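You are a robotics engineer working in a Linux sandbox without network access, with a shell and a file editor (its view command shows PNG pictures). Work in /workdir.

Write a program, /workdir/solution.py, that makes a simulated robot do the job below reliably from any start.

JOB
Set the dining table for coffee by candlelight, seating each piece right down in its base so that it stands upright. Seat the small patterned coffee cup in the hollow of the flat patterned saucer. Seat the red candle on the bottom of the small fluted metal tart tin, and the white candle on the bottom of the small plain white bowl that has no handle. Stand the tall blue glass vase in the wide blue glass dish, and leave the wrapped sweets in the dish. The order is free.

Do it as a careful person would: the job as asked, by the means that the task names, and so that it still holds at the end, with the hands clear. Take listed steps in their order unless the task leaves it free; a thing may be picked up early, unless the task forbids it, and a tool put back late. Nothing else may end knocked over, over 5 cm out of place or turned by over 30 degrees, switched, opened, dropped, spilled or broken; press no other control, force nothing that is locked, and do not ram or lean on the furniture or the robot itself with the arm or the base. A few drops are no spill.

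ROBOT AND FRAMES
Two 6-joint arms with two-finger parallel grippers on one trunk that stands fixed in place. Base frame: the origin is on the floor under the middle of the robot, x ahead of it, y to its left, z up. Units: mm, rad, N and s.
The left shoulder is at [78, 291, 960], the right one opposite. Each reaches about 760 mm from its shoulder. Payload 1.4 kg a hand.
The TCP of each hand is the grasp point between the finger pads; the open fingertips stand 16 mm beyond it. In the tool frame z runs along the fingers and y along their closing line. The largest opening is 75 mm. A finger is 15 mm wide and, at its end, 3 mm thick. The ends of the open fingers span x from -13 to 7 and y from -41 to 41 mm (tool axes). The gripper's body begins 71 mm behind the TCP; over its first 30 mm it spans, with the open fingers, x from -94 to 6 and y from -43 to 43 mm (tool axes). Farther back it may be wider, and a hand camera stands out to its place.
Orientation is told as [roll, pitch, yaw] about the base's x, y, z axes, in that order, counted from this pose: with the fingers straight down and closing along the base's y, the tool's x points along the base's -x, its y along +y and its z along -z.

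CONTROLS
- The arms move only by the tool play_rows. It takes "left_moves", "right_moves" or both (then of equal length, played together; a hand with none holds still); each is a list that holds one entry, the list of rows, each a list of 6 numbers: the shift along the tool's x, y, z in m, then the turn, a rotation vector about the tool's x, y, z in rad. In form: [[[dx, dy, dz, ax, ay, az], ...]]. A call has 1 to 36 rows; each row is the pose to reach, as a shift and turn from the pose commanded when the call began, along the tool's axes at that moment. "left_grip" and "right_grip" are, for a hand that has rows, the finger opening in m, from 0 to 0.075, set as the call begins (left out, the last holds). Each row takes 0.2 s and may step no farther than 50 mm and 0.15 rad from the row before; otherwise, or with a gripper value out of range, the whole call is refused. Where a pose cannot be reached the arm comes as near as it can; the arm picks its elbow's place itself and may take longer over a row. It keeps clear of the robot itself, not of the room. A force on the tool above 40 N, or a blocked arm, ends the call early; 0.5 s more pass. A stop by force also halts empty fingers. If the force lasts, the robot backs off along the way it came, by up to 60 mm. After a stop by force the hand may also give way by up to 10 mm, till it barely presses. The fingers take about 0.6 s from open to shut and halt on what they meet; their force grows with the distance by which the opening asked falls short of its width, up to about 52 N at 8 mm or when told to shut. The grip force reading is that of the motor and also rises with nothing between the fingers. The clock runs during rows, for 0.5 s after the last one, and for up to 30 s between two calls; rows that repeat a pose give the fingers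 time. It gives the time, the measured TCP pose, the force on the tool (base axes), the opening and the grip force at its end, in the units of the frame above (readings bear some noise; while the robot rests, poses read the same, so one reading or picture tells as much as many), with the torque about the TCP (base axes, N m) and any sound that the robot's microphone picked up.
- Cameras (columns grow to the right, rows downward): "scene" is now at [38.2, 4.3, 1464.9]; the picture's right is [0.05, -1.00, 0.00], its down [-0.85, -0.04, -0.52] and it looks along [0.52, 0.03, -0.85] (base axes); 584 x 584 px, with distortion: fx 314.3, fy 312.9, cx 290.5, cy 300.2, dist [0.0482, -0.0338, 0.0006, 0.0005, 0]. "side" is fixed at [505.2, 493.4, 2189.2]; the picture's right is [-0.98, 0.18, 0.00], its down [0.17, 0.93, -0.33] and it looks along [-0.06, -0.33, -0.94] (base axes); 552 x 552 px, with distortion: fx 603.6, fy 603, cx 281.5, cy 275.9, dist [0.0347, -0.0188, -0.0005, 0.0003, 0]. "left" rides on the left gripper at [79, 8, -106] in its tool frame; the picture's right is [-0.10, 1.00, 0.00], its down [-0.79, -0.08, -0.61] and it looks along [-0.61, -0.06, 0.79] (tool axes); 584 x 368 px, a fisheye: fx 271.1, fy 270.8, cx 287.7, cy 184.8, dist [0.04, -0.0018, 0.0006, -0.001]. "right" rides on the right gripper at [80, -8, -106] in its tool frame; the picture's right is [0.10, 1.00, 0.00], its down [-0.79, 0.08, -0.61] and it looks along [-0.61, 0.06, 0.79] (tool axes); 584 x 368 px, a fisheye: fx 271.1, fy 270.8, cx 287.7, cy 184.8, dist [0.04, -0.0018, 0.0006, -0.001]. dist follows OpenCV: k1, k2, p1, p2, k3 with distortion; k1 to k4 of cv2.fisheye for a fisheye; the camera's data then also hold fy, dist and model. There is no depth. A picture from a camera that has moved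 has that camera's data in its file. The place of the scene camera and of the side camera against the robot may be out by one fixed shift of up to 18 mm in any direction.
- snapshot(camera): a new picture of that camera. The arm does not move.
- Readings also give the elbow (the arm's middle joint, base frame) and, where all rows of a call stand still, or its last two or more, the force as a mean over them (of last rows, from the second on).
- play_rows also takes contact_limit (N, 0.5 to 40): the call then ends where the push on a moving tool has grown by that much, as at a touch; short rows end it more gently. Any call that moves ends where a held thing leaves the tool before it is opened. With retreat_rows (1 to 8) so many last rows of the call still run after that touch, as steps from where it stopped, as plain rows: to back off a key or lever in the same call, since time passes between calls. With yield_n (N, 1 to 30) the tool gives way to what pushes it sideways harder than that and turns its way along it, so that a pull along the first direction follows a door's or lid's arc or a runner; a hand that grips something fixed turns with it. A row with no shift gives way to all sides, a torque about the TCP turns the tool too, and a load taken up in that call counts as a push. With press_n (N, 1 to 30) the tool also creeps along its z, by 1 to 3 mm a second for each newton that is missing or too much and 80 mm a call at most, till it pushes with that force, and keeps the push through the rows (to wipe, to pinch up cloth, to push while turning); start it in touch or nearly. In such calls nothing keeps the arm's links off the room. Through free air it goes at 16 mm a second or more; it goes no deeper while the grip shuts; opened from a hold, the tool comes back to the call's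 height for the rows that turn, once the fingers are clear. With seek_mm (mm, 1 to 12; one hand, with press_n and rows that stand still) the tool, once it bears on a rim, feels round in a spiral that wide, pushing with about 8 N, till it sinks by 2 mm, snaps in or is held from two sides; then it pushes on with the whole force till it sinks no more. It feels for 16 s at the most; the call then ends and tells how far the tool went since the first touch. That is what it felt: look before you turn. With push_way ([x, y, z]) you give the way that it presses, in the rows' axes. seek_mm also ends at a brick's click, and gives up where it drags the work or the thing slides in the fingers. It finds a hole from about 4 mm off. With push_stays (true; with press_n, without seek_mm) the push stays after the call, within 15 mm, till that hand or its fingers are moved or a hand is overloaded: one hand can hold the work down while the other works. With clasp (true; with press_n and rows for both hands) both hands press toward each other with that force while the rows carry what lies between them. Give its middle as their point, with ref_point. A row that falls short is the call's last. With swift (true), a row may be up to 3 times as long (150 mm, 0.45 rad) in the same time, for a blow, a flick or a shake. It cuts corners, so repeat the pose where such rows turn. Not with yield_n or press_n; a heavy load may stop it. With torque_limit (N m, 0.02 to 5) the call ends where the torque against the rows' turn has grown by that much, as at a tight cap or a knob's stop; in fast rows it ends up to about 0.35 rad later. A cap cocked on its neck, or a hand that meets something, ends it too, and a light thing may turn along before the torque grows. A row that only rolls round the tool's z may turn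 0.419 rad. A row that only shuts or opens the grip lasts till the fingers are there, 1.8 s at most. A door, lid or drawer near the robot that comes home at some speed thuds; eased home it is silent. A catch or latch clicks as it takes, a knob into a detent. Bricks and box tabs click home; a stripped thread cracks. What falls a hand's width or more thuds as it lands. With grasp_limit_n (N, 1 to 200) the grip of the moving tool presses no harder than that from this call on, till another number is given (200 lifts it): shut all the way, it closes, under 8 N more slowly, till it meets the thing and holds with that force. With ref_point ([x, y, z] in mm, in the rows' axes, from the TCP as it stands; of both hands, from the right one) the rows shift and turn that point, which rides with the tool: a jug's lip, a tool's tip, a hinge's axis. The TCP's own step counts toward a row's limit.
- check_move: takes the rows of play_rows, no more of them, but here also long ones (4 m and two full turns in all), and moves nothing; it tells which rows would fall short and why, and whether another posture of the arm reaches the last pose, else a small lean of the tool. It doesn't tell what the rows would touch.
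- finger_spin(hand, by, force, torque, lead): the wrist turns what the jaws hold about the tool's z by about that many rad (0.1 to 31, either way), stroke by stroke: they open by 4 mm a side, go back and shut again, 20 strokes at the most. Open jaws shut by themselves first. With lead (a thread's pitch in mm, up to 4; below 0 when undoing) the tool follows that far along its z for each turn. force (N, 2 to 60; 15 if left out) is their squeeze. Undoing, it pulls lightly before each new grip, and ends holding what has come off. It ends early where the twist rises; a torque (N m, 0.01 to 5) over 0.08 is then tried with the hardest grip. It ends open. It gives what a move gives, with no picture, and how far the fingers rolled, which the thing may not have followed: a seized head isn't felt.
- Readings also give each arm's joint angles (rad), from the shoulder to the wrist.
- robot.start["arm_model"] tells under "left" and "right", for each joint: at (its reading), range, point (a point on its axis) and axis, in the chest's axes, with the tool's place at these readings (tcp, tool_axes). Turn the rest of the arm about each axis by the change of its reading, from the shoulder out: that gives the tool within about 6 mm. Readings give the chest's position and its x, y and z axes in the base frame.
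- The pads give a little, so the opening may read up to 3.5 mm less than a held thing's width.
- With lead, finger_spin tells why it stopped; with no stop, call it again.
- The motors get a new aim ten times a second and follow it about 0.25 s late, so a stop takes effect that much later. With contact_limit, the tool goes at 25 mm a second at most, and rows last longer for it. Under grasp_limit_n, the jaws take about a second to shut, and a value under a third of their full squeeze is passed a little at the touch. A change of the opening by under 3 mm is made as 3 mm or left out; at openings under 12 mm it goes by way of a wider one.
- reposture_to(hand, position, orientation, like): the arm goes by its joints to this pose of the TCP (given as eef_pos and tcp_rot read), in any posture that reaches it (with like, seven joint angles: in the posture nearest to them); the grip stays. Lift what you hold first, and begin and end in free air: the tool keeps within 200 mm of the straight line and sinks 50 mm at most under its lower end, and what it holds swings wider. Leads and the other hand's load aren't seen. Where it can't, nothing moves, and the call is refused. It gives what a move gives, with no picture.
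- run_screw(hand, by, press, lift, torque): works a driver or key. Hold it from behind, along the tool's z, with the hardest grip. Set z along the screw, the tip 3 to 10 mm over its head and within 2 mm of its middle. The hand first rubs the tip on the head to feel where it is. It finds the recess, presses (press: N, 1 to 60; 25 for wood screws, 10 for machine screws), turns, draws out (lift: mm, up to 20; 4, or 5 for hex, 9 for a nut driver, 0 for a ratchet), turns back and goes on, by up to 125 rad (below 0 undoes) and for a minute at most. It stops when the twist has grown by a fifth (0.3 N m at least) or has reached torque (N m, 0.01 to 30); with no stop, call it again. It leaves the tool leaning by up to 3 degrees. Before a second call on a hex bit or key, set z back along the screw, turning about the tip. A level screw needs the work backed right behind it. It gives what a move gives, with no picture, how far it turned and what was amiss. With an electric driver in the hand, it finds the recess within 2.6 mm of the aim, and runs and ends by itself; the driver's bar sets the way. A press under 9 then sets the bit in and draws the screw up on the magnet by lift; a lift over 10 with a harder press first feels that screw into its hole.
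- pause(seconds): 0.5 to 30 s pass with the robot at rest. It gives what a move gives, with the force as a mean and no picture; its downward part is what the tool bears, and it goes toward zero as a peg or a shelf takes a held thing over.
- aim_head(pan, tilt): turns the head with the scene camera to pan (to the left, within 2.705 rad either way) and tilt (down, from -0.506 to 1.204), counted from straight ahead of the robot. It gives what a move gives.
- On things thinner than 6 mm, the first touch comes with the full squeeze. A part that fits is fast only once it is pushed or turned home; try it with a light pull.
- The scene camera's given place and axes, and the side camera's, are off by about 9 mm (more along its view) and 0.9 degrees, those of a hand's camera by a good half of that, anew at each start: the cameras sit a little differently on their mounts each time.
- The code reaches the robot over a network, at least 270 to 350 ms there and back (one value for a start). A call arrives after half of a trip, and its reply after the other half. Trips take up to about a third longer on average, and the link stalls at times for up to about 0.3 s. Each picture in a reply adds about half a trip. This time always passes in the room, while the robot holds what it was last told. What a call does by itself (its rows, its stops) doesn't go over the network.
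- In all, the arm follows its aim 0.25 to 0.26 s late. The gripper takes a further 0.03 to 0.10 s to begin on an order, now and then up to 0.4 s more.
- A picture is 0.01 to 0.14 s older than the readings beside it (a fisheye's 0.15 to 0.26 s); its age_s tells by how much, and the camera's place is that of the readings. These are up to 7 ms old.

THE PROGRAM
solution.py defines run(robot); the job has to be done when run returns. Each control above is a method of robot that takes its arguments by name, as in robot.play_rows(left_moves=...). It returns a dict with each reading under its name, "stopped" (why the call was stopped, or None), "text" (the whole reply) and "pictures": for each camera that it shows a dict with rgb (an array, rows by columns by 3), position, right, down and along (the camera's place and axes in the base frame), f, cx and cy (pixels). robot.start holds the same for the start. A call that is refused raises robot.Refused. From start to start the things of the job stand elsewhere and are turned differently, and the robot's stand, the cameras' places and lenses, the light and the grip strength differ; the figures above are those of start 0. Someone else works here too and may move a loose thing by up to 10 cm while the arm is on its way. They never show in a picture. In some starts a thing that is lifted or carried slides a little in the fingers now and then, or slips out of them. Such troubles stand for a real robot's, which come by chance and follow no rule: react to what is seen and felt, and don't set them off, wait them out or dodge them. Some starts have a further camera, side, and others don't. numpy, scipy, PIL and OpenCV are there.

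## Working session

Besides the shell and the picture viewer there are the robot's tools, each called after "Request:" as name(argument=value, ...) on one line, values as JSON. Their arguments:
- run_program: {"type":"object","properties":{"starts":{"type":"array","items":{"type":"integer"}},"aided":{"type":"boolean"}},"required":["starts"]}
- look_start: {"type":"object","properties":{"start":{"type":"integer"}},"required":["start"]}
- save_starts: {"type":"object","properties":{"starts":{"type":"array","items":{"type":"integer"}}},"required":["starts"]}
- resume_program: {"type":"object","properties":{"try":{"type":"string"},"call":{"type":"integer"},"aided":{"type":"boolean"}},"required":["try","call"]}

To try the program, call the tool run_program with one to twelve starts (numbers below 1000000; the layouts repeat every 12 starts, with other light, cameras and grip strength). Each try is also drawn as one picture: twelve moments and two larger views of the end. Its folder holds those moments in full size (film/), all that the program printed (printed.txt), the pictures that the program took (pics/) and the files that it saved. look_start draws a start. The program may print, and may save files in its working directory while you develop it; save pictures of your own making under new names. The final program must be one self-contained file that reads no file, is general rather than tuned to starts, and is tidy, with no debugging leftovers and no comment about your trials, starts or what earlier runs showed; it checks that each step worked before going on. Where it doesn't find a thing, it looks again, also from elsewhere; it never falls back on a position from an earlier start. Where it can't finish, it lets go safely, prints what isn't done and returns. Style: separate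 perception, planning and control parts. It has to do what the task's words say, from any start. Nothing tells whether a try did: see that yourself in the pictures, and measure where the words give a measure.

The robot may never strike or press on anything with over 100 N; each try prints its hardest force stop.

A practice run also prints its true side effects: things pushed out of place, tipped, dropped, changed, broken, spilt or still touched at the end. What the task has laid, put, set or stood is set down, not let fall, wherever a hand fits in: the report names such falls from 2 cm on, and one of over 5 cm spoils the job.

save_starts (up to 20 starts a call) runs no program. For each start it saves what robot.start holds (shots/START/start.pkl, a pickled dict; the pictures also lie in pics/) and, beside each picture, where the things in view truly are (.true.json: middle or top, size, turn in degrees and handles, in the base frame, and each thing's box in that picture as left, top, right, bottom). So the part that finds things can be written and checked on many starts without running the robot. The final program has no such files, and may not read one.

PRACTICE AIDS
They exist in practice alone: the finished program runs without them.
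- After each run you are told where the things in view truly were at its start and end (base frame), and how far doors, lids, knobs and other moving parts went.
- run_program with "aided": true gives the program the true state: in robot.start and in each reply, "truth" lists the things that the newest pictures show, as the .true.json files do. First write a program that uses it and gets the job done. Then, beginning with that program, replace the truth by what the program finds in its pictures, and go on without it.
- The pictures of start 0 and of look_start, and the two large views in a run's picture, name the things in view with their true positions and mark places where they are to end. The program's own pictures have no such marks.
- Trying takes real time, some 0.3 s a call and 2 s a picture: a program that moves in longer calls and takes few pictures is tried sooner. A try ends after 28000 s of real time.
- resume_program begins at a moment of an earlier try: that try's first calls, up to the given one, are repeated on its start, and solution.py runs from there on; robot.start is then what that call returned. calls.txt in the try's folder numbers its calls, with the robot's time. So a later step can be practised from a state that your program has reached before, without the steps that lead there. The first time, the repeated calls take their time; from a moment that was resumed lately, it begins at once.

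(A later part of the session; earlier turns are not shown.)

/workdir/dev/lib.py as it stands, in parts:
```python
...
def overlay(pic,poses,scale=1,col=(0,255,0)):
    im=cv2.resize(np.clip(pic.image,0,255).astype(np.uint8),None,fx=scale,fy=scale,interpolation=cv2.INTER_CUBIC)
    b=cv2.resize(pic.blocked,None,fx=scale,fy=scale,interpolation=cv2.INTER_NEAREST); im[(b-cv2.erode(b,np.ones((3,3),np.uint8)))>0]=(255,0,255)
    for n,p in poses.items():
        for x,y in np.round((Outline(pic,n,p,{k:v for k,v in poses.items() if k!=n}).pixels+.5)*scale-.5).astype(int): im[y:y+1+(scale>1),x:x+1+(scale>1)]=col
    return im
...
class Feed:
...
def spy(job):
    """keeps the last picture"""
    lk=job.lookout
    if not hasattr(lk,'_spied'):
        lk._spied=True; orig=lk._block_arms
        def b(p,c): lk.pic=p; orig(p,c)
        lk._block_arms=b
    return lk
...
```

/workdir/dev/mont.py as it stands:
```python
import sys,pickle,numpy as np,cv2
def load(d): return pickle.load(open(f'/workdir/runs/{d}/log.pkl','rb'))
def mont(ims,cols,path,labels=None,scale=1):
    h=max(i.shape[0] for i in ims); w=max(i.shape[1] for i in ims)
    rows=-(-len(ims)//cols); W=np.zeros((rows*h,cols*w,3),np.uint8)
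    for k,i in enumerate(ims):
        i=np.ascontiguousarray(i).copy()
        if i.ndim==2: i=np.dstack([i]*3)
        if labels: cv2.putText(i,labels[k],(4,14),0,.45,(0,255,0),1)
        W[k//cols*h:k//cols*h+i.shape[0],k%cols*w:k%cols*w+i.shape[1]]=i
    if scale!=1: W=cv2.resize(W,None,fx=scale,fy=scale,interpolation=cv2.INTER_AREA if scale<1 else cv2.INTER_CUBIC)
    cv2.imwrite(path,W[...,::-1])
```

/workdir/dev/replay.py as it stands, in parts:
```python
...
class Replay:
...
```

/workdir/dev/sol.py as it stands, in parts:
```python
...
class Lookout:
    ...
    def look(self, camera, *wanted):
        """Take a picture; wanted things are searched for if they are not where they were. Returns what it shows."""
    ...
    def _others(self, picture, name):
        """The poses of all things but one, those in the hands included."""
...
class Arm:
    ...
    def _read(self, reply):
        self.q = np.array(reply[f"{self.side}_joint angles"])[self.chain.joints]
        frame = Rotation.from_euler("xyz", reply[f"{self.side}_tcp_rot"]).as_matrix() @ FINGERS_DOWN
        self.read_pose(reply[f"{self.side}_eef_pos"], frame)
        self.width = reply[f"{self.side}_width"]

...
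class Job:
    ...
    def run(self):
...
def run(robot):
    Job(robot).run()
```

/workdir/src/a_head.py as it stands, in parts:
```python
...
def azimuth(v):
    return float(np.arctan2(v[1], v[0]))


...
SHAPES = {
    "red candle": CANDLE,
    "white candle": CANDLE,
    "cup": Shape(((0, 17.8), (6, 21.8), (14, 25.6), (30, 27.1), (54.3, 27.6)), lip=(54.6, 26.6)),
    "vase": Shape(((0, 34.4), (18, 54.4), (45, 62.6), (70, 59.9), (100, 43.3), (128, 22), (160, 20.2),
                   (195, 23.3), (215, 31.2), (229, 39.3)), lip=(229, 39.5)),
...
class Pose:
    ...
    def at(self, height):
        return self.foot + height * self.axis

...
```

```bash
cd /workdir; cat src/f_control.py src/g_job.py src/z_dev.py
```

```text
# ======================================================================================
# Control
# ======================================================================================

DEAD_BAND = np.array([4, 13, 13, 11, 5, 4]) / 1000      # how far each joint trails its command, at a guess
GIVE = np.array([8.3, 8.3, 8.5, 63, 63, 63]) / 1e6      # how far each joint yields, for each N mm that it bears
DRAG = 1.4 / 1e6                                        # and how much its dead band grows with that
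HEAVY = 3.0                                             # N
MOST_ROWS = 36
FREE, LADEN, CAREFUL, GENTLE = 28, 18, 9, 3             # paces, in mm a row


class Friction:
    """Learns how each joint trails its command: by a steady lag, and by a further one against the motion.

    The robot never tells its commanded pose, so the error of the one reckoned here is learnt along with them.
    """

    def __init__(self, chain):
        self.chain, self.weight = chain, 0.0
        self.steady, self.opposing = np.zeros(6), DEAD_BAND.copy()
        self._doubt = np.diag(np.square(np.r_[0.7 * DEAD_BAND, DEAD_BAND / 3, [2] * 3, [0.006] * 3]))

    def carrying(self, weight):
        """A copy of this model for as long as the hand bears that weight."""
        model = deepcopy(self)
        model.weight = weight
        model.unsettle(steady=0.15 + 0.1 * weight, opposing=0.03 * weight)
        return model

    def torques(self, q):
        tcp, _, points, axes = self.chain.forward(q)
        return (np.cross(tcp - points, -self.weight * UP) * axes).sum(-1)

    def lag(self, q, directions):
        torques = self.torques(q)
        return self.steady - GIVE * torques + directions * (self.opposing + DRAG * np.abs(torques))

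    def unsettle(self, steady=0.0, opposing=0.0, command=0.0):
        """Allow for a change: in the lags by these shares of the dead band, in the commanded pose by so many mm."""
        self._doubt += np.diag(np.square(np.r_[steady * DEAD_BAND, opposing * DEAD_BAND,
                                               [command] * 3, [command / 300] * 3]))

    def learn(self, q, directions, command, command_rates):
        """Take in where a command has left the joints; returns the shift and turn that the command is off by."""
        moved = directions != 0
        terms = np.hstack([np.eye(6), np.diag(directions), -command_rates])[moved]
        gain = self._doubt @ terms.T @ np.linalg.inv(terms @ self._doubt @ terms.T + 0.001 ** 2 * np.eye(len(terms)))
        step = gain @ (command - q - self.lag(q, directions))[moved]
        self._doubt -= gain @ terms @ self._doubt
        self.steady = np.clip(self.steady + step[:6], -0.05, 0.05)
        self.opposing = np.clip(self.opposing + step[6:12], 0.1 * DEAD_BAND, 3 * DEAD_BAND)
        return step[12:]


class Arm:
    """One arm with its hand. Postures are joint angles as read; poses are true ones."""

    def __init__(self, robot, side):
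        start = robot.start
        self.robot, self.side = robot, side
        self.chain = Chain(start["arm_model"][side], start["chest position"], start["chest axes"])
        self.true = TrueArm(side, self.chain)
        self.friction = self._unladen = Friction(self.chain)
        self.held = None
        self._read(start)
        self._command = self.q

    @property
    def pose(self):
        return self.true.pose(self.q)[:2]

    @property
    def held_pose(self):
        return self.held.pose.carried(*self.pose)

    def read_pose(self, tcp, frame):
        self.q, _ = self.chain.inverse(tcp, frame, self.q)

    def _read(self, reply):
        self.q = np.array(reply[f"{self.side}_joint angles"])[self.chain.joints]
        frame = Rotation.from_euler("xyz", reply[f"{self.side}_tcp_rot"]).as_matrix() @ FINGERS_DOWN
        self.read_pose(reply[f"{self.side}_eef_pos"], frame)
        self.width = reply[f"{self.side}_width"]

    def _play(self, commands, opening=None, **options):
        """Send commanded postures as rows; tells whether all were in reach, and raises Trouble at a stop."""
        tcp, frame, _, _ = self.chain.forward(np.vstack([self._command, commands]))
        rows = np.c_[(tcp[1:] - tcp[0]) @ frame[0] / 1000, turn_of(frame[0].T @ frame[1:])]
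        options[f"{self.side}_moves"] = [rows.tolist()]
        if opening is not None:
            options[f"{self.side}_grip"] = opening / 1000
        try:
            reply = self.robot.play_rows(**options)
        except self.robot.Refused as refusal:
            raise Trouble(f"the {self.side} arm refused to move: {refusal}") from refusal
        self._read(reply)
        self._command = commands[-1]
        lost = self.held is not None and self.width < GRIPS[self.held.name].width - 12
        if lost:
            self.held, self.friction = None, self._unladen
        whole = not reply["stopped"] and not any("out of reach" in key for key in reply)
        if not whole:
            self._command = self._resting(self.q)
            for model in {self.friction, self._unladen}:
                model.unsettle(command=8)
        if lost:
            raise Trouble("it has slipped out of the fingers")
        if reply["stopped"]:
            raise Trouble(f"the {self.side} arm stopped: {reply['stopped']}")
        return whole

    def _resting(self, q):
        """The command that just keeps the joints from sinking under what the hand bears."""
        return q + self.friction.lag(q, 0.7 * np.clip(self.friction.torques(q) / 800, -1, 1))

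    def _distances(self, path):
        """The length of each step of a path, with turns counted as lengths."""
        tcp, frame, _, _ = self.chain.forward(path)
        turns = np.linalg.norm(turn_of(np.swapaxes(frame[:-1], 1, 2) @ frame[1:]), axis=1)
        return np.maximum(np.linalg.norm(np.diff(tcp, axis=0), axis=1), 320 * turns)

    def _ramp(self, start, end, longest):
        return list(np.linspace(start, end, 2 + int(self._distances(np.array([start, end]))[0] / longest))[1:])

    def follow(self, path, pace, touching=False):
        """Take the joints along a path, easing in and out; touching: it may end against something."""
        steps = np.maximum(self._distances(path), 220 * np.abs(np.diff(path, axis=0)).max(1)) + 1e-6
        along = np.r_[0, np.cumsum(steps)]
        count, heavy = int(along[-1] / pace) + 3, self.friction.weight > HEAVY
        at, directions, commands = self.q, np.zeros(6), [self._command]
        speeds = np.minimum(np.minimum(np.arange(count), np.arange(count)[::-1]) + 1, 3)
        stations = np.cumsum(speeds) / speeds.sum() * along[-1]
        for q in np.array([np.interp(stations, along, angles) for angles in path.T]).T:
            moving = np.abs(q - at) > 0.0006
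            directions = np.where(moving, np.sign(q - at), directions)
            at = np.where(moving, q, at)
            command = np.where(directions != 0, at + self.friction.lag(at, directions), commands[-1])
            if heavy:
                command = np.where(directions != 0, command, self._resting(at))
            commands += self._ramp(commands[-1], command, 28 if heavy else 44)
        farthest = commands[-1]
        lifting = directions * self.friction.torques(at) < -400
        if heavy and lifting.any():
            # A call that ends with the tool far below its command counts as blocked, so let friction bear its share.
            commands += [farthest] * 2 + self._ramp(farthest, np.where(lifting, self._resting(at), farthest), 44)
        if len(commands) > MOST_ROWS + 1:
            half = int(np.clip(np.searchsorted(along, along[-1] / 2), 1, len(path) - 2))
            self.follow(path[:half + 1], pace)
            return self.follow(np.vstack([self.q, path[half + 1:]]), pace, touching)
        whole = self._play(np.array(commands[1:]))
        self.friction.unsettle(steady=0.03 + along[-1] / 900, opposing=0.02 + along[-1] / 1500)
        if whole and not touching:
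            self._learn(directions, farthest)

    def _learn(self, directions, farthest):
        tcp, frame, points, axes = self.chain.forward(self._command)
        centre = self.chain.tcp
        rates = np.linalg.inv(np.c_[np.cross(axes, centre - points), axes].T)
        error = self.friction.learn(self.q, directions, farthest, rates)
        twist = turn(error[3:])
        self._command, _ = self.chain.inverse(centre + error[:3] + twist @ (tcp - centre), twist @ frame, self._command)

    def reach(self, goal, pace=CAREFUL, within=np.inf, touching=False):
        """Go straight to a tool pose, and on until the TCP is within so many mm of it (twice that in height)."""
        for _ in range(3):
            path, met = self.true.reading_for(*straight(self.pose, goal), self.q)
            if np.linalg.norm(self.true.pose(path[-1])[0] - goal[0]) > 8 and not met[-1]:
                raise Trouble(f"the {self.side} hand cannot reach there")
            self.follow(np.vstack([self.q, path[1:]]), pace, touching)
            if np.linalg.norm((self.pose[0] - goal[0]) * [1, 1, 0.5]) <= within:
                break

    def shut(self, force):
        self._play(np.array([self._command] * 8), 0, grasp_limit_n=force)

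    def take_up(self, held):
        """From now on the hand bears this piece."""
        self.held, self.friction = held, self._unladen.carrying(GRIPS[held.name].weight)

    def let_go(self, opening):
        """Hand the piece's weight over to what it stands on, stop pushing, and open the fingers."""
        self.friction = self._unladen
        self.friction.unsettle(steady=0.3, opposing=0.1)
        self._play(np.array(self._ramp(self._command, self._resting(self.q), 12)))
        self.open(opening)

    def open(self, opening):
        self.held, self.friction = None, self._unladen
        self._play(np.array([self._command] * 3), opening)


# ======================================================================================
# The job
# ======================================================================================

MOST_ATTEMPTS = 6               # for each piece
SETBACKS = (Trouble, ValueError, cv2.error)
LOOSE = 9                       # a piece that slides this far as it is lifted is set back and taken anew
SIGHT_ERROR = 1.5               # how far a piece may seem off centre without being so
RIGHTABLE = {"red candle", "white candle", "cup"}
HOVER = 10                      # how high above its place a piece is centred


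def park_pose(side):
    return np.array([240.0, 480 * SIDES[side], 1030]), tool_frame(0.7 * SIDES[side], 0.2)


def viewpoints(side):
    """Poses from which a hand's camera overlooks its half of the table."""
    sign = SIDES[side]
    return [(np.array([x, y * sign, z], float), tool_frame(yaw * sign, slant))
            for x, y, z, yaw, slant in ((390, 300, 1000, 0, 0.3), (420, 160, 1030, -0.3, 0.45),
                                        (400, 460, 1020, 0.1, 0.4))]


class Job:
    def __init__(self, robot):
        self.arms = {side: Arm(robot, side) for side in SIDES}
        self.lookout = Lookout(robot, self.arms)
        self.survey = self.lookout.survey
        self.planner = Planner(self.lookout, self.arms)
        self.at_piece = {}          # for a hand that is round a piece, that piece's grip

    def run(self):
        self.lookout.aim_head(*HEAD_AHEAD)
        attempts = dict.fromkeys(BASE_OF, 0)
        self.attempt("survey", self.take_stock)
        while todo := [name for name in BASE_OF if not self.is_seated(name) and attempts[name] < MOST_ATTEMPTS]:
            name = min(todo, key=lambda piece: attempts[piece] // 2)
            attempts[name] += 1
            self.attempt(name, self.carry, name)
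            for arm in self.arms.values():
                self.attempt(f"{arm.side} hand", self.come_free, arm)
            self.attempt("survey", self.take_stock)
        for name, base in BASE_OF.items():
            print(f"The {name} is {'' if self.is_seated(name) else 'NOT '}seated in the {base}.")

    @staticmethod
    def attempt(subject, step, *arguments):
        """Take a step and tell whether it worked."""
        try:
            step(*arguments)
        except SETBACKS as setback:
            print(f"{subject}: {setback}")
            return False
        return True

    def is_seated(self, name):
        marks, base = self.survey.marks, BASE_OF[name]
        if name not in marks or base not in marks or not marks[name].confirmed or marks[name].misses:
            return False
        piece, seat = marks[name].pose, seat_in(base, marks[base].pose)
        return (gap(piece.foot, seat.foot) < GRIPS[name].tolerance + SIGHT_ERROR and piece.lean < 0.09
                and piece.foot[2] - seat.foot[2] < GRIPS[name].tolerance * 0.7)

    # ---- looking around ----

    def take_stock(self):
        """Draw both hands back and look over the table."""
        for arm in self.arms.values():
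            self.park(arm)
        covered = {base for name, base in BASE_OF.items() if self.is_seated(name)}
        self.lookout.look("scene", *(name for name in SHAPES if name not in covered))

    def calibrate(self, arm):
        """Have a hand's camera look at the known things, which tells how that arm truly lies."""
        for viewpoint in viewpoints(arm.side):
            if not self.lookout.calibrated(arm.side):
                self.travel(arm, viewpoint)
                self.lookout.look(arm.side)
        self.park(arm)
        if not self.lookout.calibrated(arm.side):
            raise Trouble(f"the {arm.side} hand's camera makes out too little")

    def look_for(self, names):
        """Look from more and more places until all these things are found."""
        def missing():
            return [name for name in names if name not in self.survey.marks]

        for pan in (0.35, -0.35):
            if missing():
                self.lookout.aim_head(pan, HEAD_AHEAD[1])
                self.lookout.look("scene", *missing())
                self.lookout.aim_head(*HEAD_AHEAD)
        for arm in self.arms.values():
            for viewpoint in viewpoints(arm.side):
                if missing():
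                    self.travel(arm, viewpoint)
                    self.lookout.look(arm.side, *missing())
                    self.park(arm)
        if missing():
            self.lookout.dropped.update(RIGHTABLE.intersection(missing()))
            raise Trouble(f"not to be seen: {', '.join(missing())}")

    def examine(self, name):
        """See from near by how a piece that was dropped has come to rest."""
        place = self.survey.things[name].at(SHAPES[name].middle)
        arm = self.planner.nearest_arm(place)
        for view in self.planner.close_views(arm, place):
            self.travel(arm, view)
            self.lookout.look(arm.side, name)
        if name not in self.survey.marks or self.survey.marks[name].rough:
            raise Trouble("it does not show how it lies")
        if not self.survey.things[name].fallen:
            self.lookout.dropped.remove(name)

    # ---- moving about ----

    def travel(self, arm, goal):
        arm.follow(self.planner.route(arm, goal), LADEN if arm.held else FREE)

    def park(self, arm):
        goal = park_pose(arm.side)
        if np.linalg.norm(arm.pose[0] - goal[0]) > 40:
            self.travel(arm, goal)

    def back_off(self, arm, *wanted):
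        """Draw an open hand away from the piece that it is at, looking at it on the way."""
        tcp, frame = arm.pose
        for stand_off in self.at_piece.pop(arm.side).stand_offs[::-1][:2]:
            arm.reach((stood_off(tcp, frame, stand_off), frame))
            if wanted:
                self.lookout.look(arm.side, *wanted)

    def come_free(self, arm):
        """Whatever has happened, set down what the hand still holds and get it clear."""
        if arm.held:
            for spot in self.planner.free_spots(arm.held.name, arm.held_pose.foot, 6):
                if arm.held and self.planner.yaw_to_put(arm, spot, None) is not None:
                    self.attempt(arm.held.name, self.put, arm, spot)
        if arm.held:
            tcp, frame = arm.pose
            self.touch_down(arm, (tcp + (TABLE - arm.held_pose.foot[2]) * UP, frame))
            arm.let_go(WIDE_OPEN)
        if arm.side in self.at_piece:
            arm.open(max(arm.width, self.at_piece[arm.side].release))
            self.back_off(arm)
        if arm.width < WIDE_OPEN - 3:
            arm.open(WIDE_OPEN)

    # ---- carrying a piece ----

    def carry(self, name):
        for arm in self.arms.values():
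            self.calibrate(arm)
        self.look_for([name, BASE_OF[name]])
        if name in self.lookout.dropped:
            self.examine(name)
        plan = self.planner.plan(name)
        if plan is None:
            raise Trouble("no hand can take it to its base")
        arm = self.arms[plan.side]
        for other in self.arms.values():
            if other is not arm:
                self.park(other)
        if stood := self.pick(arm, plan):
            loose = arm.held.slide > LOOSE and stood.foot[2] < TABLE + 2
            self.put(arm, Pose(stood.foot) if loose else plan.spot)

    def pick(self, arm, plan):
        """Take a piece and lift it; returns where it stood, or None if a closer look shows it seated already."""
        name, grip = plan.name, GRIPS[plan.name]
        planned = self.survey.things[name]

        def goal(stand_off):
            return tool_for(plan.grasp, self.survey.things[name], plan.yaw, stand_off)

        def check():
            if name not in self.lookout.look(arm.side, name):
                raise Trouble("it is no longer where it was")
            if gap(self.survey.things[name].foot, planned.foot) > 20:
                raise Trouble("it has been moved")

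        self.travel(arm, goal(grip.stand_offs[0]))
        check()
        if self.is_seated(name):
            return None
        if arm.width > plan.opening + 3:
            arm.open(plan.opening)
        for stand_off in grip.stand_offs[1:]:
            arm.reach(goal(stand_off), LADEN, within=5)
            check()
        self.at_piece[arm.side] = grip
        for _ in range(3):
            arm.reach(goal((0, 0)), within=2.5)
            check()
            if np.linalg.norm(arm.pose[0] - goal((0, 0))[0]) < 5:
                break
        else:
            raise Trouble("the hand does not get round it")
        arm.shut(grip.force)
        if not -5 < arm.width - grip.width < 5:
            raise Trouble(f"the fingers shut to {arm.width:.0f} mm")
        stood = self.survey.marks.pop(name).pose
        pose = stood.within(*arm.pose)
        self.lookout.dropped.update(RIGHTABLE & {name})
        arm.take_up(Held(name, Pose(pose.foot * [1, 0, 1], unit(pose.axis * [1, 0, 1]))))
        self.lookout.look(arm.side)
        tcp, frame = arm.pose
        arm.reach((tcp + lift_over(name)[0] * UP, frame), within=5)
        self.lookout.look(arm.side)
        return stood

    def look_at_held(self, arm, base):
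        """Look at the piece in the hand and at any base: with the scene camera if the hand's own doesn't show that."""
        if base is None:
            self.lookout.look(arm.side)
        elif not any(base in self.lookout.look(camera, base) for camera in (arm.side, "scene")):
            raise Trouble(f"the {base} is not to be seen")

    @staticmethod
    def touch_down(arm, pose):
        """Lower the hand to a pose and beyond, until what it holds comes to rest."""
        tcp, frame = pose
        for depth in (6, 12, 20):
            arm.reach((tcp - depth * UP, frame), GENTLE, touching=True)
            if arm.pose[0][2] > tcp[2] - depth + 2.5:
                return

    def put(self, arm, spot):
        """Set the held piece down in its base, or else at the spot, and draw back."""
        held, grip = arm.held, GRIPS[arm.held.name]
        base = None if spot else BASE_OF[held.name]
        aim, tolerance = (grip.aim, grip.tolerance) if base else (6, 20)

        def target():
            return spot or self.planner.seat(held.name)

        yaw, resting = None, False
        for step in range(12):
            pose, leeway = arm.held_pose, 1 + step / 6
            off, above = gap(pose.foot, target().foot), pose.foot[2] - target().foot[2]
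            askew = angle_between(pose.axis, target().axis)
            if resting and max(off, above) < 0.5 * tolerance * leeway:
                break
            resting = False
            if yaw is None or off > 10 + 2 * aim or askew > 0.15:
                yaw = self.planner.yaw_to_put(arm, target(), base)
                if yaw is None:
                    raise Trouble("its place is out of reach")
                self.travel(arm, tool_for(held.pose, target(), yaw, lift_over(held.name, base)))
                self.look_at_held(arm, base)
                continue
            if off > aim * leeway or above > 1.8 * HOVER or askew > 0.06 * leeway:
                arm.reach(tool_for(held.pose, target(), yaw, (HOVER, 0)), within=aim)
            else:
                self.touch_down(arm, tool_for(held.pose, target(), yaw))
                resting = True
            self.lookout.look(arm.side)
        else:
            raise Trouble("it does not settle in its place")
        arm.let_go(grip.release)
        if base:
            self.survey.place(base, self.survey.things[base], NUDGED)
        left = Pose(np.r_[pose.foot[:2], target().foot[2]], target().axis)
        self.survey.place(held.name, left, FALLEN if left.fallen else SET_DOWN if base else NUDGED)
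        if not left.fallen:
            self.lookout.dropped.discard(held.name)
        self.back_off(arm, held.name)


def run(robot):
    Job(robot).run()


# ---- dev only ----
import pickle, time, traceback
class Rec:
    def __init__(s, robot):
        s.r = robot; s.start = robot.start; s.Refused = robot.Refused; s.log = [('start', {}, robot.start, '')]; s.t0 = time.time()
    def __getattr__(s, name):
        def call(**k):
            tag = '>'.join(f.name for f in traceback.extract_stack()[:-1] if f.name not in ('run', '<module>', '_play', 'main'))[-70:]
            if time.time() - s.t0 > REAL_LIMIT: raise SystemExit('dev time limit')
            r = getattr(s.r, name)(**k)
            r['_real'] = time.time() - s.t0
            if 'pictures' in r: r['pictures'].pop('side', None)
            s.log.append((name, k, r, tag))
            return r
        return call
REAL_LIMIT = 3600
_attempt = Job.attempt
def _traced(subject, step, *a):
    def go():
        try: step(*a)
        except Trouble: print('[%d]' % len(REC.log), end=' '); raise
        except Exception: traceback.print_exc(); raise
    return _attempt(subject, go)
Job.attempt = staticmethod(_traced)
_run = run
def run(robot):
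    global REC
    REC = rec = Rec(robot); t = time.process_time()
    try:
        DEV(rec)
    except SystemExit as e:
        print(e)
    finally:
        print('calls', len(rec.log), 'cpu %.0f real %.0f' % (time.process_time() - t, time.time() - rec.t0))
        pickle.dump(rec.log, open('log.pkl', 'wb'))
DEV = _run
```

```bash
cd /workdir/dev; cat lib.py replay.py t23.py t10.py fake.py
```

```text
import sys; sys.dont_write_bytecode=True
import glob,pickle,json,sys,os
_src=''.join(open(f).read() for f in sorted(glob.glob('/workdir/%s/[a-y]_*.py'%os.environ.get('SRC','src'))))
open('/workdir/dev/sol.%d'%os.getpid(),'w').write(_src); os.replace('/workdir/dev/sol.%d'%os.getpid(),'/workdir/dev/sol.py')
from sol import *
from mont import load,mont
np.set_printoptions(precision=1,suppress=True,linewidth=200)
NAMES={'tart tin':'tin','coffee cup':'cup','coffee saucer':'saucer','grounds cup':'bowl','blue glass dish':'dish','blue dish':'dish','blue glass vase':'vase'}
def parse_truth(things,o=None):
    o={} if o is None else o
    for x in things:
        nm=NAMES.get(x['name'])
        c=np.array(x.get('centre',x.get('top')),float)
        if x['name']=='votive candle': nm='red candle' if c[1]>60 else 'white candle'
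        if nm is None: continue
        if nm=='cup': a=np.radians(x['yaw']); c[:2]-=10*np.array([np.cos(a),np.sin(a)]); o['_handle']=a
        o[nm]=np.r_[c[:2],x['foot_top_z'][0] if 'foot_top_z' in x else TABLE]
    return o
def shot_truth(s):
    o={}
    for f in glob.glob(f'/workdir/shots/{s}/pics/*.true.json'): parse_truth(json.load(open(f))['things'],o)
    return o
def overlay(pic,poses,scale=1,col=(0,255,0)):
    im=cv2.resize(np.clip(pic.image,0,255).astype(np.uint8),None,fx=scale,fy=scale,interpolation=cv2.INTER_CUBIC)
    b=cv2.resize(pic.blocked,None,fx=scale,fy=scale,interpolation=cv2.INTER_NEAREST); im[(b-cv2.erode(b,np.ones((3,3),np.uint8)))>0]=(255,0,255)
    for n,p in poses.items():
        for x,y in np.round((Outline(pic,n,p,{k:v for k,v in poses.items() if k!=n}).pixels+.5)*scale-.5).astype(int): im[y:y+1+(scale>1),x:x+1+(scale>1)]=col
    return im
def log_truth(L,upto=None):
    o={}
    for n,k,r,t in L[:upto]: parse_truth(r.get('truth') or [],o)
    return o
class Feed:
    def __init__(s,L): s.start=L[0][2]; s.next=None
    def snapshot(s,camera): return s.next
    def aim_head(s,**k): pass
def feed(L):
    """yields (i,job,camera) at each snapshot, with the arms' readings set"""
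    f=Feed(L); job=Job(f)
    for i,(n,k,r,t) in enumerate(L):
        if 'left_eef_pos' in r:
            for a in job.arms.values(): a._read(r)
        if n=='snapshot': f.next=r; yield i,job,k['camera']
def spy(job):
    """keeps the last picture"""
    lk=job.lookout
    if not hasattr(lk,'_spied'):
        lk._spied=True; orig=lk._block_arms
        def b(p,c): lk.pic=p; orig(p,c)
        lk._block_arms=b
    return lk
def align(th,T):
    ns=[n for n in th if n in T]; A=np.array([th[n].foot[:2] for n in ns]); B=np.array([T[n][:2] for n in ns])
    if len(ns)<2: return {}
    ok=np.ones(len(ns),bool)
    for _ in range(3):
        a,b=A[ok].mean(0),B[ok].mean(0); u,_,v=np.linalg.svd((A[ok]-a).T@(B[ok]-b)); R=u@np.diag([1,np.linalg.det(u@v)])@v
        e=np.linalg.norm((A-a)@R+b-B,axis=1); ok=e<=max(25,np.median(e))
    return dict(zip(ns,e))
def dataset(path='/workdir/dev/set.pkl'):
    for x in pickle.load(open(path,'rb')):
        p=Picture(x['data']); p.eye,p.frame,p.blocked=x['eye'],x['frame'],x['blocked']
        yield x,p,{n:Pose(f) for n,f in x['things'].items()}
"""replay.py run [first last]: runs the job against the recorded replies, with a trace"""
from lib import *
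import sol,time
class End(BaseException): pass
class Replay:
    class Refused(Exception): pass
    def __init__(s,L): s.L=L; s.start=L[0][2]; s.i=0; s.stop=len(L)-1
    def __getattr__(s,name):
        def call(**k):
            if s.i>=s.stop: raise End('end')
            n,kk,r,t=s.L[s.i+1]
            if n!=name or k.get('camera')!=kk.get('camera'): raise End(f'diverged at {s.i+1}: {name} vs {n} {t}')
            s.i+=1; return r
        return call
def brief(th):
    o=[]
    for x in th or []:
        if 'centre' in x and 'sweet' not in x['name'] and 'book' not in x['name']: o.append((x['name'],tuple(x['centre']),x.get('tilt')))
    return o
def trace(d,first=0,last=None,pics=()):
    L=load(d); R=Replay(L); R.stop=min(last or 1e9,R.stop); job=Job(R); lk=spy(job); look=lk.look; ims=[];lab=[]; old={}
    def tlook(cam,*w):
        seen=look(cam,*w); i=R.i
        ch=[]
        for n,c,t in brief(L[i][2].get('truth')):
            key=n+('L' if n=='votive candle' and c[1]>60 else '')
            if key in old and old[key]!=(c,t): ch.append('%s %s t%s'%(key[-7:],[int(v) for v in c],t))
            old[key]=(c,t)
        if i>=first:
            s='%d look %s %s'%(i,cam[0],''.join(sorted(n[0] if n!='dish' else 'D' for n in seen)))
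            for n in w[:2] if len(w)<4 else ():
                if n in lk.survey.marks: p=lk.survey.things[n]; s+=' %s%s%s'%(n[:4],p.foot,' l%.1f'%np.degrees(p.lean) if p.lean>.01 else '')
            for a in job.arms.values():
                if a.held: p=a.held.pose.carried(*a.pose); s+=' held%s l%.1f in%s%s'%(p.foot,np.degrees(p.lean),a.held.pose.foot,'')
            print(s,'| TRUE' if ch else '',*ch)
        if i in pics: ims.append(overlay(lk.pic,lk._others(lk.pic,None))); lab.append(str(i))
        return seen
    lk.look=tlook
    for a in job.arms.values():
        def wrap(a):
            f=a.follow
            def follow(path,pace,touching=False):
                g=a.true.pose(path[-1])[0]
                try: f(path,pace,touching)
                finally:
                    r=L[R.i][2]
                    if R.i>=first: print('%d %s %s to%s err%s w%.1f F%s'%(R.i,a.side[0],'T' if touching else '',g.round(),a.pose[0]-g,a.width,np.round(r.get(a.side+'_contact_force',0))))
            a.follow=follow
        wrap(a)
    try: job.run()
    except End as e: print(e)
    if ims: mont(ims,3,'../view/a.png',lab)
    return job
if __name__=='__main__':
    a=sys.argv; trace(a[1],*map(int,a[2:4]),pics=[int(v) for v in a[4:]])
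"""t23.py RUN idx: tracking scores in one picture"""
from replay import *
d,i=sys.argv[1],int(sys.argv[2]); L=load(d); R=Replay(L); R.stop=i; job=Job(R); lk=spy(job); ims=[]
ot=lk._track; otrack=sol.track; last=[None]
def tk(*a):
    last[0]=otrack(*a); return last[0]
sol.track=tk
def tr(p,shot,m,doubt):
    f=ot(p,shot,m,doubt); g=last[0]
    if R.i==i and g: print(m.name[:4],'doubt%.0f sc%.2f sh%.2f'%(doubt,g.score,g.share),'ok' if f else 'REJ',{k:round(v,2) for k,v in (colour_shares(p,m.name,g.pose,lk._others(p,m.name)) or [{}])[0].items()} if not f else '',end=' | ')
    return f
lk._track=tr
oa=lk._adjust
def ad(p,s,rounds=4):
    oa(p,s,rounds)
    if R.i==i: print('\n miss',[(x.mark.name[:4],round(float(np.linalg.norm(x.miss(p.eye,p.frame))),1)) for x in s.sightings])
lk._adjust=ad
try: job.run()
except End: pass
mont([overlay(lk.pic,lk._others(lk.pic,None),2)],1,'../view/a.png')
from lib import *
import time
for s in range(12,24):
    L=load(f'004_start{s}')
    for i,job,cam in feed(L):
        job.lookout.look(cam,*(SHAPES if cam=='scene' else ()))
    t=time.time(); line=str(s)
    for n,b in BASE_OF.items():
        for leg in range(2):
            p=job.planner.plan(n)
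            if p is None: line+=f' | {n} NONE'; break
            a=job.arms[p.side]; th=job.survey.things; tgt=p.spot or seat_in(b,th[b]); lift=lift_over(n,None if p.spot else b)
            c1,_=job.planner.best_yaw(a,n,p.grasp,th[n],75,(25,0),1.5); c2,y2=job.planner.best_yaw(a,n,p.grasp,tgt,GRIPS[n].release,lift,1.5)
            line+=' | %s %s s%.0f y%.0f,%.0f c%.1f,%.1f'%(n[:4],p.side[0],np.degrees(np.arccos(-p.grasp.axis[2])),np.degrees(p.yaw-azimuth(th[n].foot-a.chain.pivot)),np.degrees(y2-azimuth(tgt.foot-a.chain.pivot)),c1,c2)+(' spot %s'%p.spot.foot[:2] if p.spot else '')
            job.survey.place(n,tgt)
            if not p.spot: break
    print(line,'%.0fs'%(time.time()-t))
from lib import *
class Fake:
    """kinematic stand-in: ideal arms, start pictures"""
    class Refused(Exception): pass
    def __init__(s,n):
        s.start=pickle.load(open(f'/workdir/shots/{n}/start.pkl','rb')); s.st=dict(s.start); s.n=0
        s.ch={h:Chain(s.start['arm_model'][h],s.start['chest position'],s.start['chest axes']) for h in SIDES}
        s.p={h:(np.array(s.start[h+'_eef_pos']),Rotation.from_euler('xyz',s.start[h+'_tcp_rot']).as_matrix()@FINGERS_DOWN) for h in SIDES}
    def aim_head(s,**k): return s.st
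    def snapshot(s,camera): return {'pictures':s.start['pictures']}
    def play_rows(s,**k):
        for h in SIDES:
            if h+'_moves' in k:
                rows=np.array(k[h+'_moves'][0]); assert len(rows)<=36
                d=np.diff(np.vstack([np.zeros(6),rows]),axis=0); print(h,len(rows),'rows max',np.linalg.norm(d[:,:3],axis=1).max().round(3),np.linalg.norm(d[:,3:],axis=1).max().round(3))
                p,R=s.p[h]; p=p+R@rows[-1,:3]*1000; R=R@turn(rows[-1,3:]); s.p[h]=p,R
                q,ok=s.ch[h].inverse(p,R); s.st[h+'_joint angles']=np.insert(q,2,0); s.st[h+'_eef_pos']=p; s.st[h+'_tcp_rot']=Rotation.from_matrix(R@FINGERS_DOWN).as_euler('xyz')
        return s.st
if __name__=='__main__':
    import time
    exec(open('x_survey.py').read()); t=time.time(); DEV(Fake(4)); print(time.time()-t)
```

```bash
cd /workdir/dev; export OMP_NUM_THREADS=1; cat mont.py; cat > t29.py <<'EOF'
"""t29.py RUN name: replay till divergence, then feed the later pictures and look for the fallen piece"""
from replay import *
d,name=sys.argv[1],sys.argv[2]; most=int(sys.argv[3]); L=load(d); R=Replay(L); job=Job(R); lk=spy(job)
try: job.run()
except End as e: print(e)
def tell(i):
    m=lk.survey.marks.get(name)
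    if m: p=m.pose; print(i,'mid',p.at(SHAPES[name].middle),'lean %.0f az %.0f'%(np.degrees(p.lean),np.degrees(azimuth(p.axis))),'rough',m.rough,'conf',m.confirmed,'votes',np.round(m.votes,2),'misses',m.misses)
    else: print(i,'none')
print(lk.dropped); tell(R.i)
ims=[];lab=[]; i0=R.i
f=Feed(L); lk.robot=f
for i in range(i0+1,len(L)):
    n,k,r,t=L[i]
    if 'left_eef_pos' in r:
        for a in job.arms.values(): a._read(r)
    if n=='snapshot':
        f.next=r; t0=time.time(); seen=lk.look(k['camera'],name); print(k['camera'],name in seen,'%.1fs'%(time.time()-t0),end=' '); tell(i)
        print('     true',[(x['centre'],x.get('tilt'),x.get('yaw')) for x in r.get('truth',[]) if x['name']=='votive candle'])
        ims.append(overlay(lk.pic,lk._others(lk.pic,None))); lab.append(str(i))
        if len(ims)>=most: break
mont(ims,3,'../view/a.png',lab)
EOF
python3 t29.py 013_start59 "red candle" 6
```

```text
import sys,pickle,numpy as np,cv2
def load(d): return pickle.load(open(f'/workdir/runs/{d}/log.pkl','rb'))
def mont(ims,cols,path,labels=None,scale=1):
    h=max(i.shape[0] for i in ims); w=max(i.shape[1] for i in ims)
    rows=-(-len(ims)//cols); W=np.zeros((rows*h,cols*w,3),np.uint8)
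    for k,i in enumerate(ims):
        i=np.ascontiguousarray(i).copy()
        if i.ndim==2: i=np.dstack([i]*3)
        if labels: cv2.putText(i,labels[k],(4,14),0,.45,(0,255,0),1)
        W[k//cols*h:k//cols*h+i.shape[0],k%cols*w:k%cols*w+i.shape[1]]=i
    if scale!=1: W=cv2.resize(W,None,fx=scale,fy=scale,interpolation=cv2.INTER_AREA if scale<1 else cv2.INTER_CUBIC)
    cv2.imwrite(path,W[...,::-1])
vase: it has been moved
red candle: it has slipped out of the fingers
diverged at 60: play_rows vs aim_head un_module_as_main>_run_code>_traced>attempt>go>carry>look_for>aim_head
{'red candle'}
59 mid [483.7 334.4 840.7] lean 43 az -147 rough True conf False votes 0.0 misses 0
scene True 3.1s 61 mid [477.7 336.  845.1] lean 43 az -133 rough True conf False votes 0.0 misses 0
     true [([411.0, -499.0, 839.0], 0, 121.0), ([473.0, 321.0, 843.0], 86, 163.0)]
scene True 2.9s 64 mid [481.4 334.6 839.2] lean 43 az -145 rough True conf False votes 0.0 misses 0
     true [([411.0, -499.0, 839.0], 0, 121.0), ([473.0, 321.0, 843.0], 86, 163.0)]
left True 4.4s 67 mid [480.5 324.7 836.7] lean 93 az -98 rough True conf False votes 0.0 misses 0
     true [([411.0, -499.0, 839.0], 0, 121.0), ([473.0, 321.0, 843.0], 86, 163.0)]
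left True 4.1s 70 mid [478.  323.8 838.9] lean 84 az -106 rough True conf False votes 0.0 misses 0
     true [([411.0, -499.0, 839.0], 0, 121.0), ([473.0, 321.0, 843.0], 86, 163.0)]
left True 4.4s 73 mid [480.9 318.  837.4] lean 89 az -102 rough True conf False votes 0.0 misses 0
     true [([411.0, -499.0, 839.0], 0, 121.0), ([473.0, 321.0, 843.0], 86, 163.0)]
right False 0.5s 76 mid [481.1 317.5 837.5] lean 89 az -102 rough True conf False votes 0.0 misses 0
     true [([411.0, -499.0, 839.0], 0, 121.0), ([473.0, 321.0, 843.0], 86, 163.0)]
```

View /workdir/view/a.png

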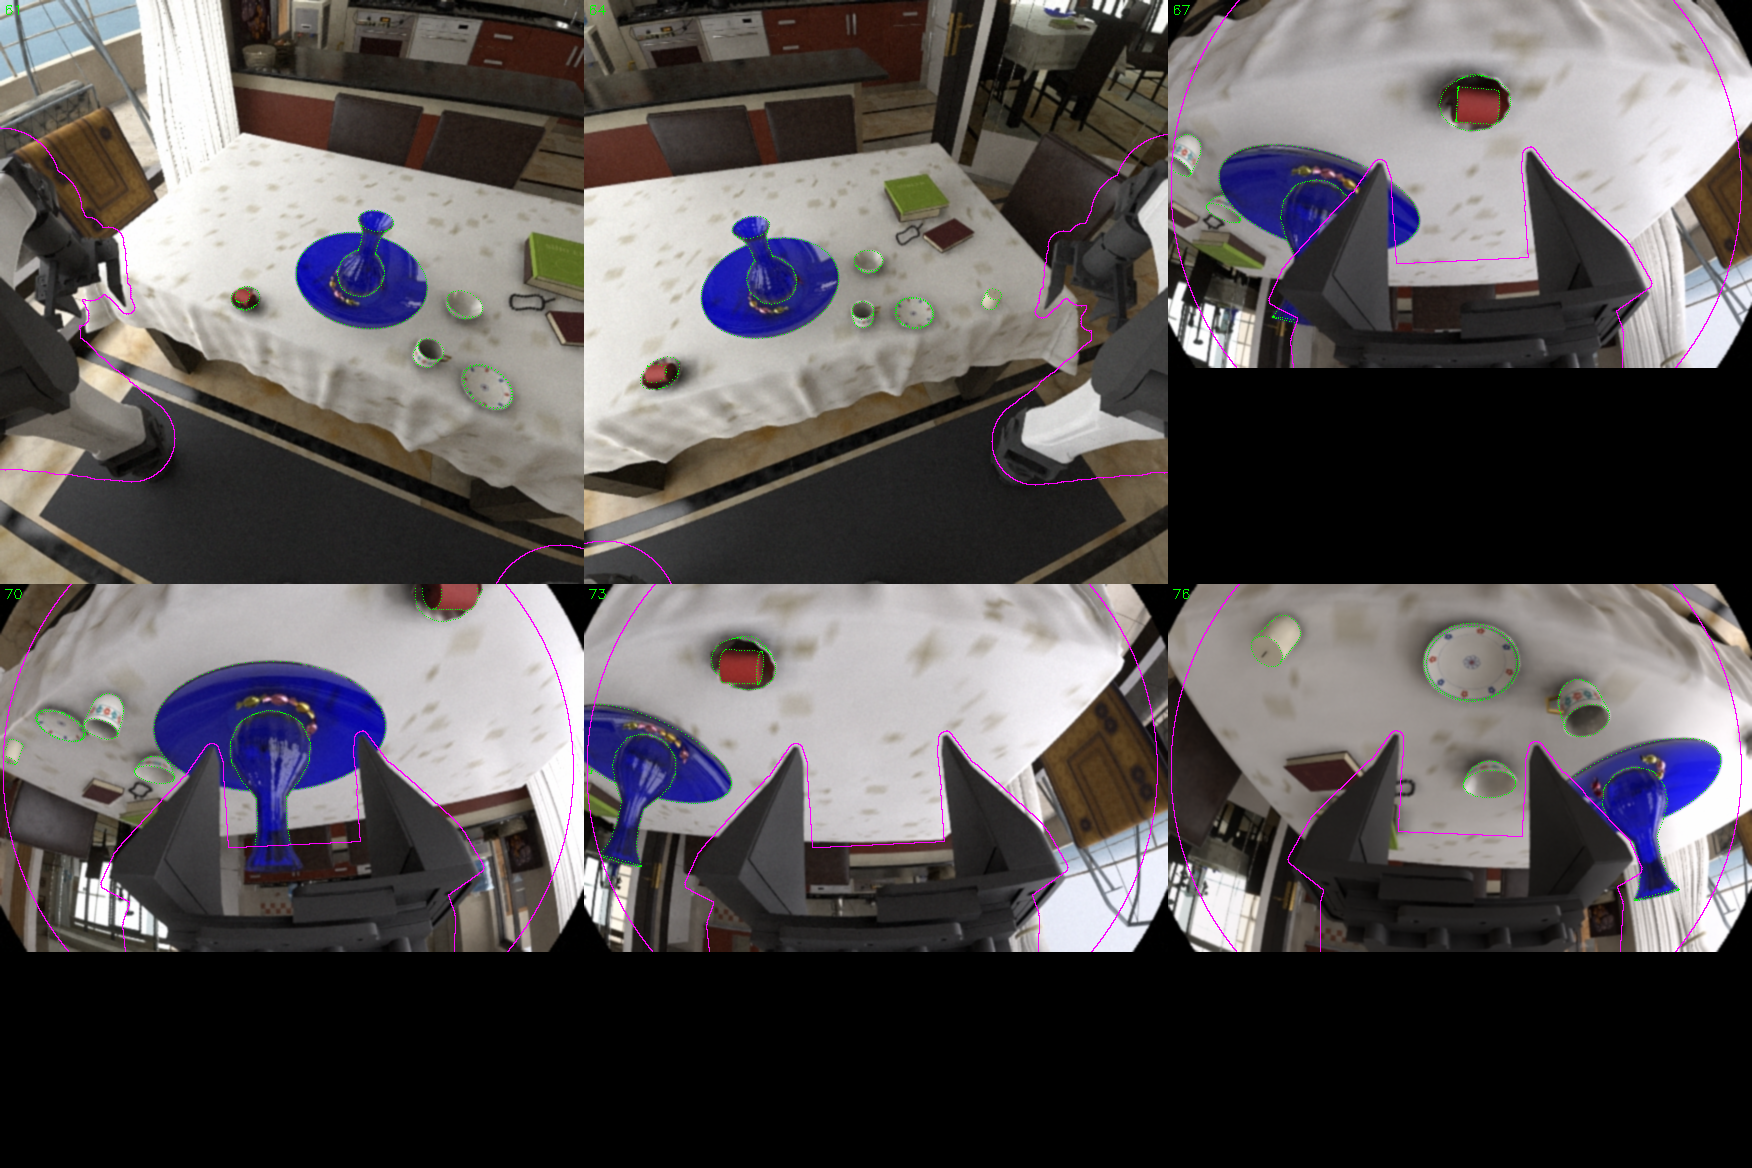

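```bash
cd /workdir/dev; export OMP_NUM_THREADS=1; python3 t29.py 012_start48 "white candle" 9
```

```text
diverged at 70: play_rows vs snapshot _run_module_as_main>_run_code>_traced>attempt>go>carry>pick>check>look
set()
69 mid [ 523.4 -381.5  837.9] lean 0 az 38 rough False conf True votes 0.0 misses 0
right True 0.3s 70 mid [ 523.3 -381.1  837.9] lean 0 az 47 rough False conf True votes 0.0 misses 0
     true [([518.0, -375.0, 839.0], 0, 74.0), ([471.0, 298.0, 843.0], 0, 86.0)]
right True 0.3s 72 mid [ 523.3 -381.   837.9] lean 0 az 60 rough False conf True votes 0.0 misses 0
     true [([518.0, -375.0, 839.0], 0, 74.0), ([471.0, 298.0, 843.0], 0, 86.0)]
right True 0.4s 74 mid [ 533.1 -383.2  838.2] lean 0 az 1 rough False conf True votes 0.0 misses 0
     true [([520.0, -375.0, 846.0], 1, 76.0), ([471.0, 298.0, 843.0], 0, 86.0)]
scene False 0.6s 81 mid [ 533.2 -383.1  838.2] lean 0 az 1 rough False conf True votes 0.0 misses 1
     true [([537.0, -371.0, 836.0], 90, 92.0), ([471.0, 298.0, 843.0], 0, 86.0)]
scene False 0.5s 83 none
     true [([537.0, -371.0, 836.0], 90, 92.0), ([471.0, 298.0, 843.0], 0, 86.0)]
scene False 0.7s 86 none
     true [([537.0, -371.0, 836.0], 90, 92.0), ([471.0, 298.0, 843.0], 0, 86.0)]
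left True 1.1s 89 mid [ 625.9 -345.2  847.3] lean 6 az -74 rough False conf False votes 0.0 misses 0
     true [([537.0, -371.0, 836.0], 90, 92.0), ([471.0, 298.0, 843.0], 0, 86.0)]
right False 1.0s 92 mid [ 625.6 -345.4  847.3] lean 6 az -74 rough False conf False votes 0.0 misses 1
     true [([537.0, -371.0, 836.0], 90, 92.0), ([471.0, 298.0, 843.0], 0, 86.0)]
scene False 0.7s 94 none
     true [([537.0, -371.0, 836.0], 90, 92.0), ([471.0, 298.0, 843.0], 0, 86.0)]
```

```bash
cd /workdir/dev; export OMP_NUM_THREADS=1; sed -i 's/^ims=\[\];lab=\[\]; i0=R.i/ims=[];lab=[]; i0=R.i\nif len(sys.argv)>4: i0=int(sys.argv[4])-1; lk.dropped.add(name); lk.survey.marks.pop(name,None)/' t29.py; python3 t29.py 012_start48 "white candle" 12 81
```

```text
diverged at 70: play_rows vs snapshot _run_module_as_main>_run_code>_traced>attempt>go>carry>pick>check>look
set()
69 mid [ 523.4 -381.5  837.9] lean 0 az 38 rough False conf True votes 0.0 misses 0
scene True 5.0s 81 mid [ 283.3 -217.6  831.5] lean 70 az -8 rough True conf False votes 0.0 misses 0
     true [([537.0, -371.0, 836.0], 90, 92.0), ([471.0, 298.0, 843.0], 0, 86.0)]
scene True 3.7s 83 mid [ 551.7 -373.2  837.8] lean 46 az 142 rough True conf False votes 0.0 misses 0
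     true [([537.0, -371.0, 836.0], 90, 92.0), ([471.0, 298.0, 843.0], 0, 86.0)]
scene True 3.5s 86 mid [ 556.6 -374.3  837.4] lean 46 az 145 rough True conf False votes 0.0 misses 0
     true [([537.0, -371.0, 836.0], 90, 92.0), ([471.0, 298.0, 843.0], 0, 86.0)]
left False 0.5s 89 mid [ 556.6 -374.3  837.4] lean 46 az 145 rough True conf False votes 0.0 misses 0
     true [([537.0, -371.0, 836.0], 90, 92.0), ([471.0, 298.0, 843.0], 0, 86.0)]
right True 6.2s 92 mid [ 543.4 -377.1  837. ] lean 91 az 2 rough False conf False votes 0.0 misses 0
     true [([537.0, -371.0, 836.0], 90, 92.0), ([471.0, 298.0, 843.0], 0, 86.0)]
scene True 0.5s 94 mid [ 544.7 -376.9  835.4] lean 89 az 2 rough False conf True votes 0.03 misses 0
     true [([537.0, -371.0, 836.0], 90, 92.0), ([471.0, 298.0, 843.0], 0, 86.0)]
right False 0.7s 96 mid [ 543.3 -376.5  835.5] lean 89 az 2 rough False conf True votes 0.03 misses 0
     true [([537.0, -371.0, 836.0], 90, 92.0), ([471.0, 298.0, 843.0], 0, 86.0)]
right False 0.5s 98 mid [ 543.4 -376.3  835.5] lean 89 az 2 rough False conf True votes 0.03 misses 0
     true [([537.0, -371.0, 836.0], 90, 92.0), ([471.0, 298.0, 843.0], 0, 86.0)]
right False 0.4s 101 mid [ 543.6 -376.2  835.5] lean 89 az 2 rough False conf True votes 0.03 misses 0
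     true [([537.0, -371.0, 836.0], 90, 92.0), ([471.0, 298.0, 843.0], 0, 86.0)]
right False 0.4s 103 mid [ 543.7 -376.1  835.5] lean 89 az 2 rough False conf True votes 0.03 misses 0
     true [([537.0, -371.0, 836.0], 90, 92.0), ([471.0, 298.0, 843.0], 0, 86.0)]
right False 0.4s 105 mid [ 543.7 -376.1  835.5] lean 89 az 2 rough False conf True votes 0.03 misses 0
     true [([537.0, -371.0, 836.0], 90, 92.0), ([471.0, 298.0, 843.0], 0, 86.0)]
right True 0.6s 107 mid [ 543.3 -376.1  835.9] lean 90 az -178 rough False conf False votes 0.27 misses 0
     true [([537.0, -371.0, 836.0], 90, 92.0), ([471.0, 298.0, 843.0], 0, 86.0)]
```

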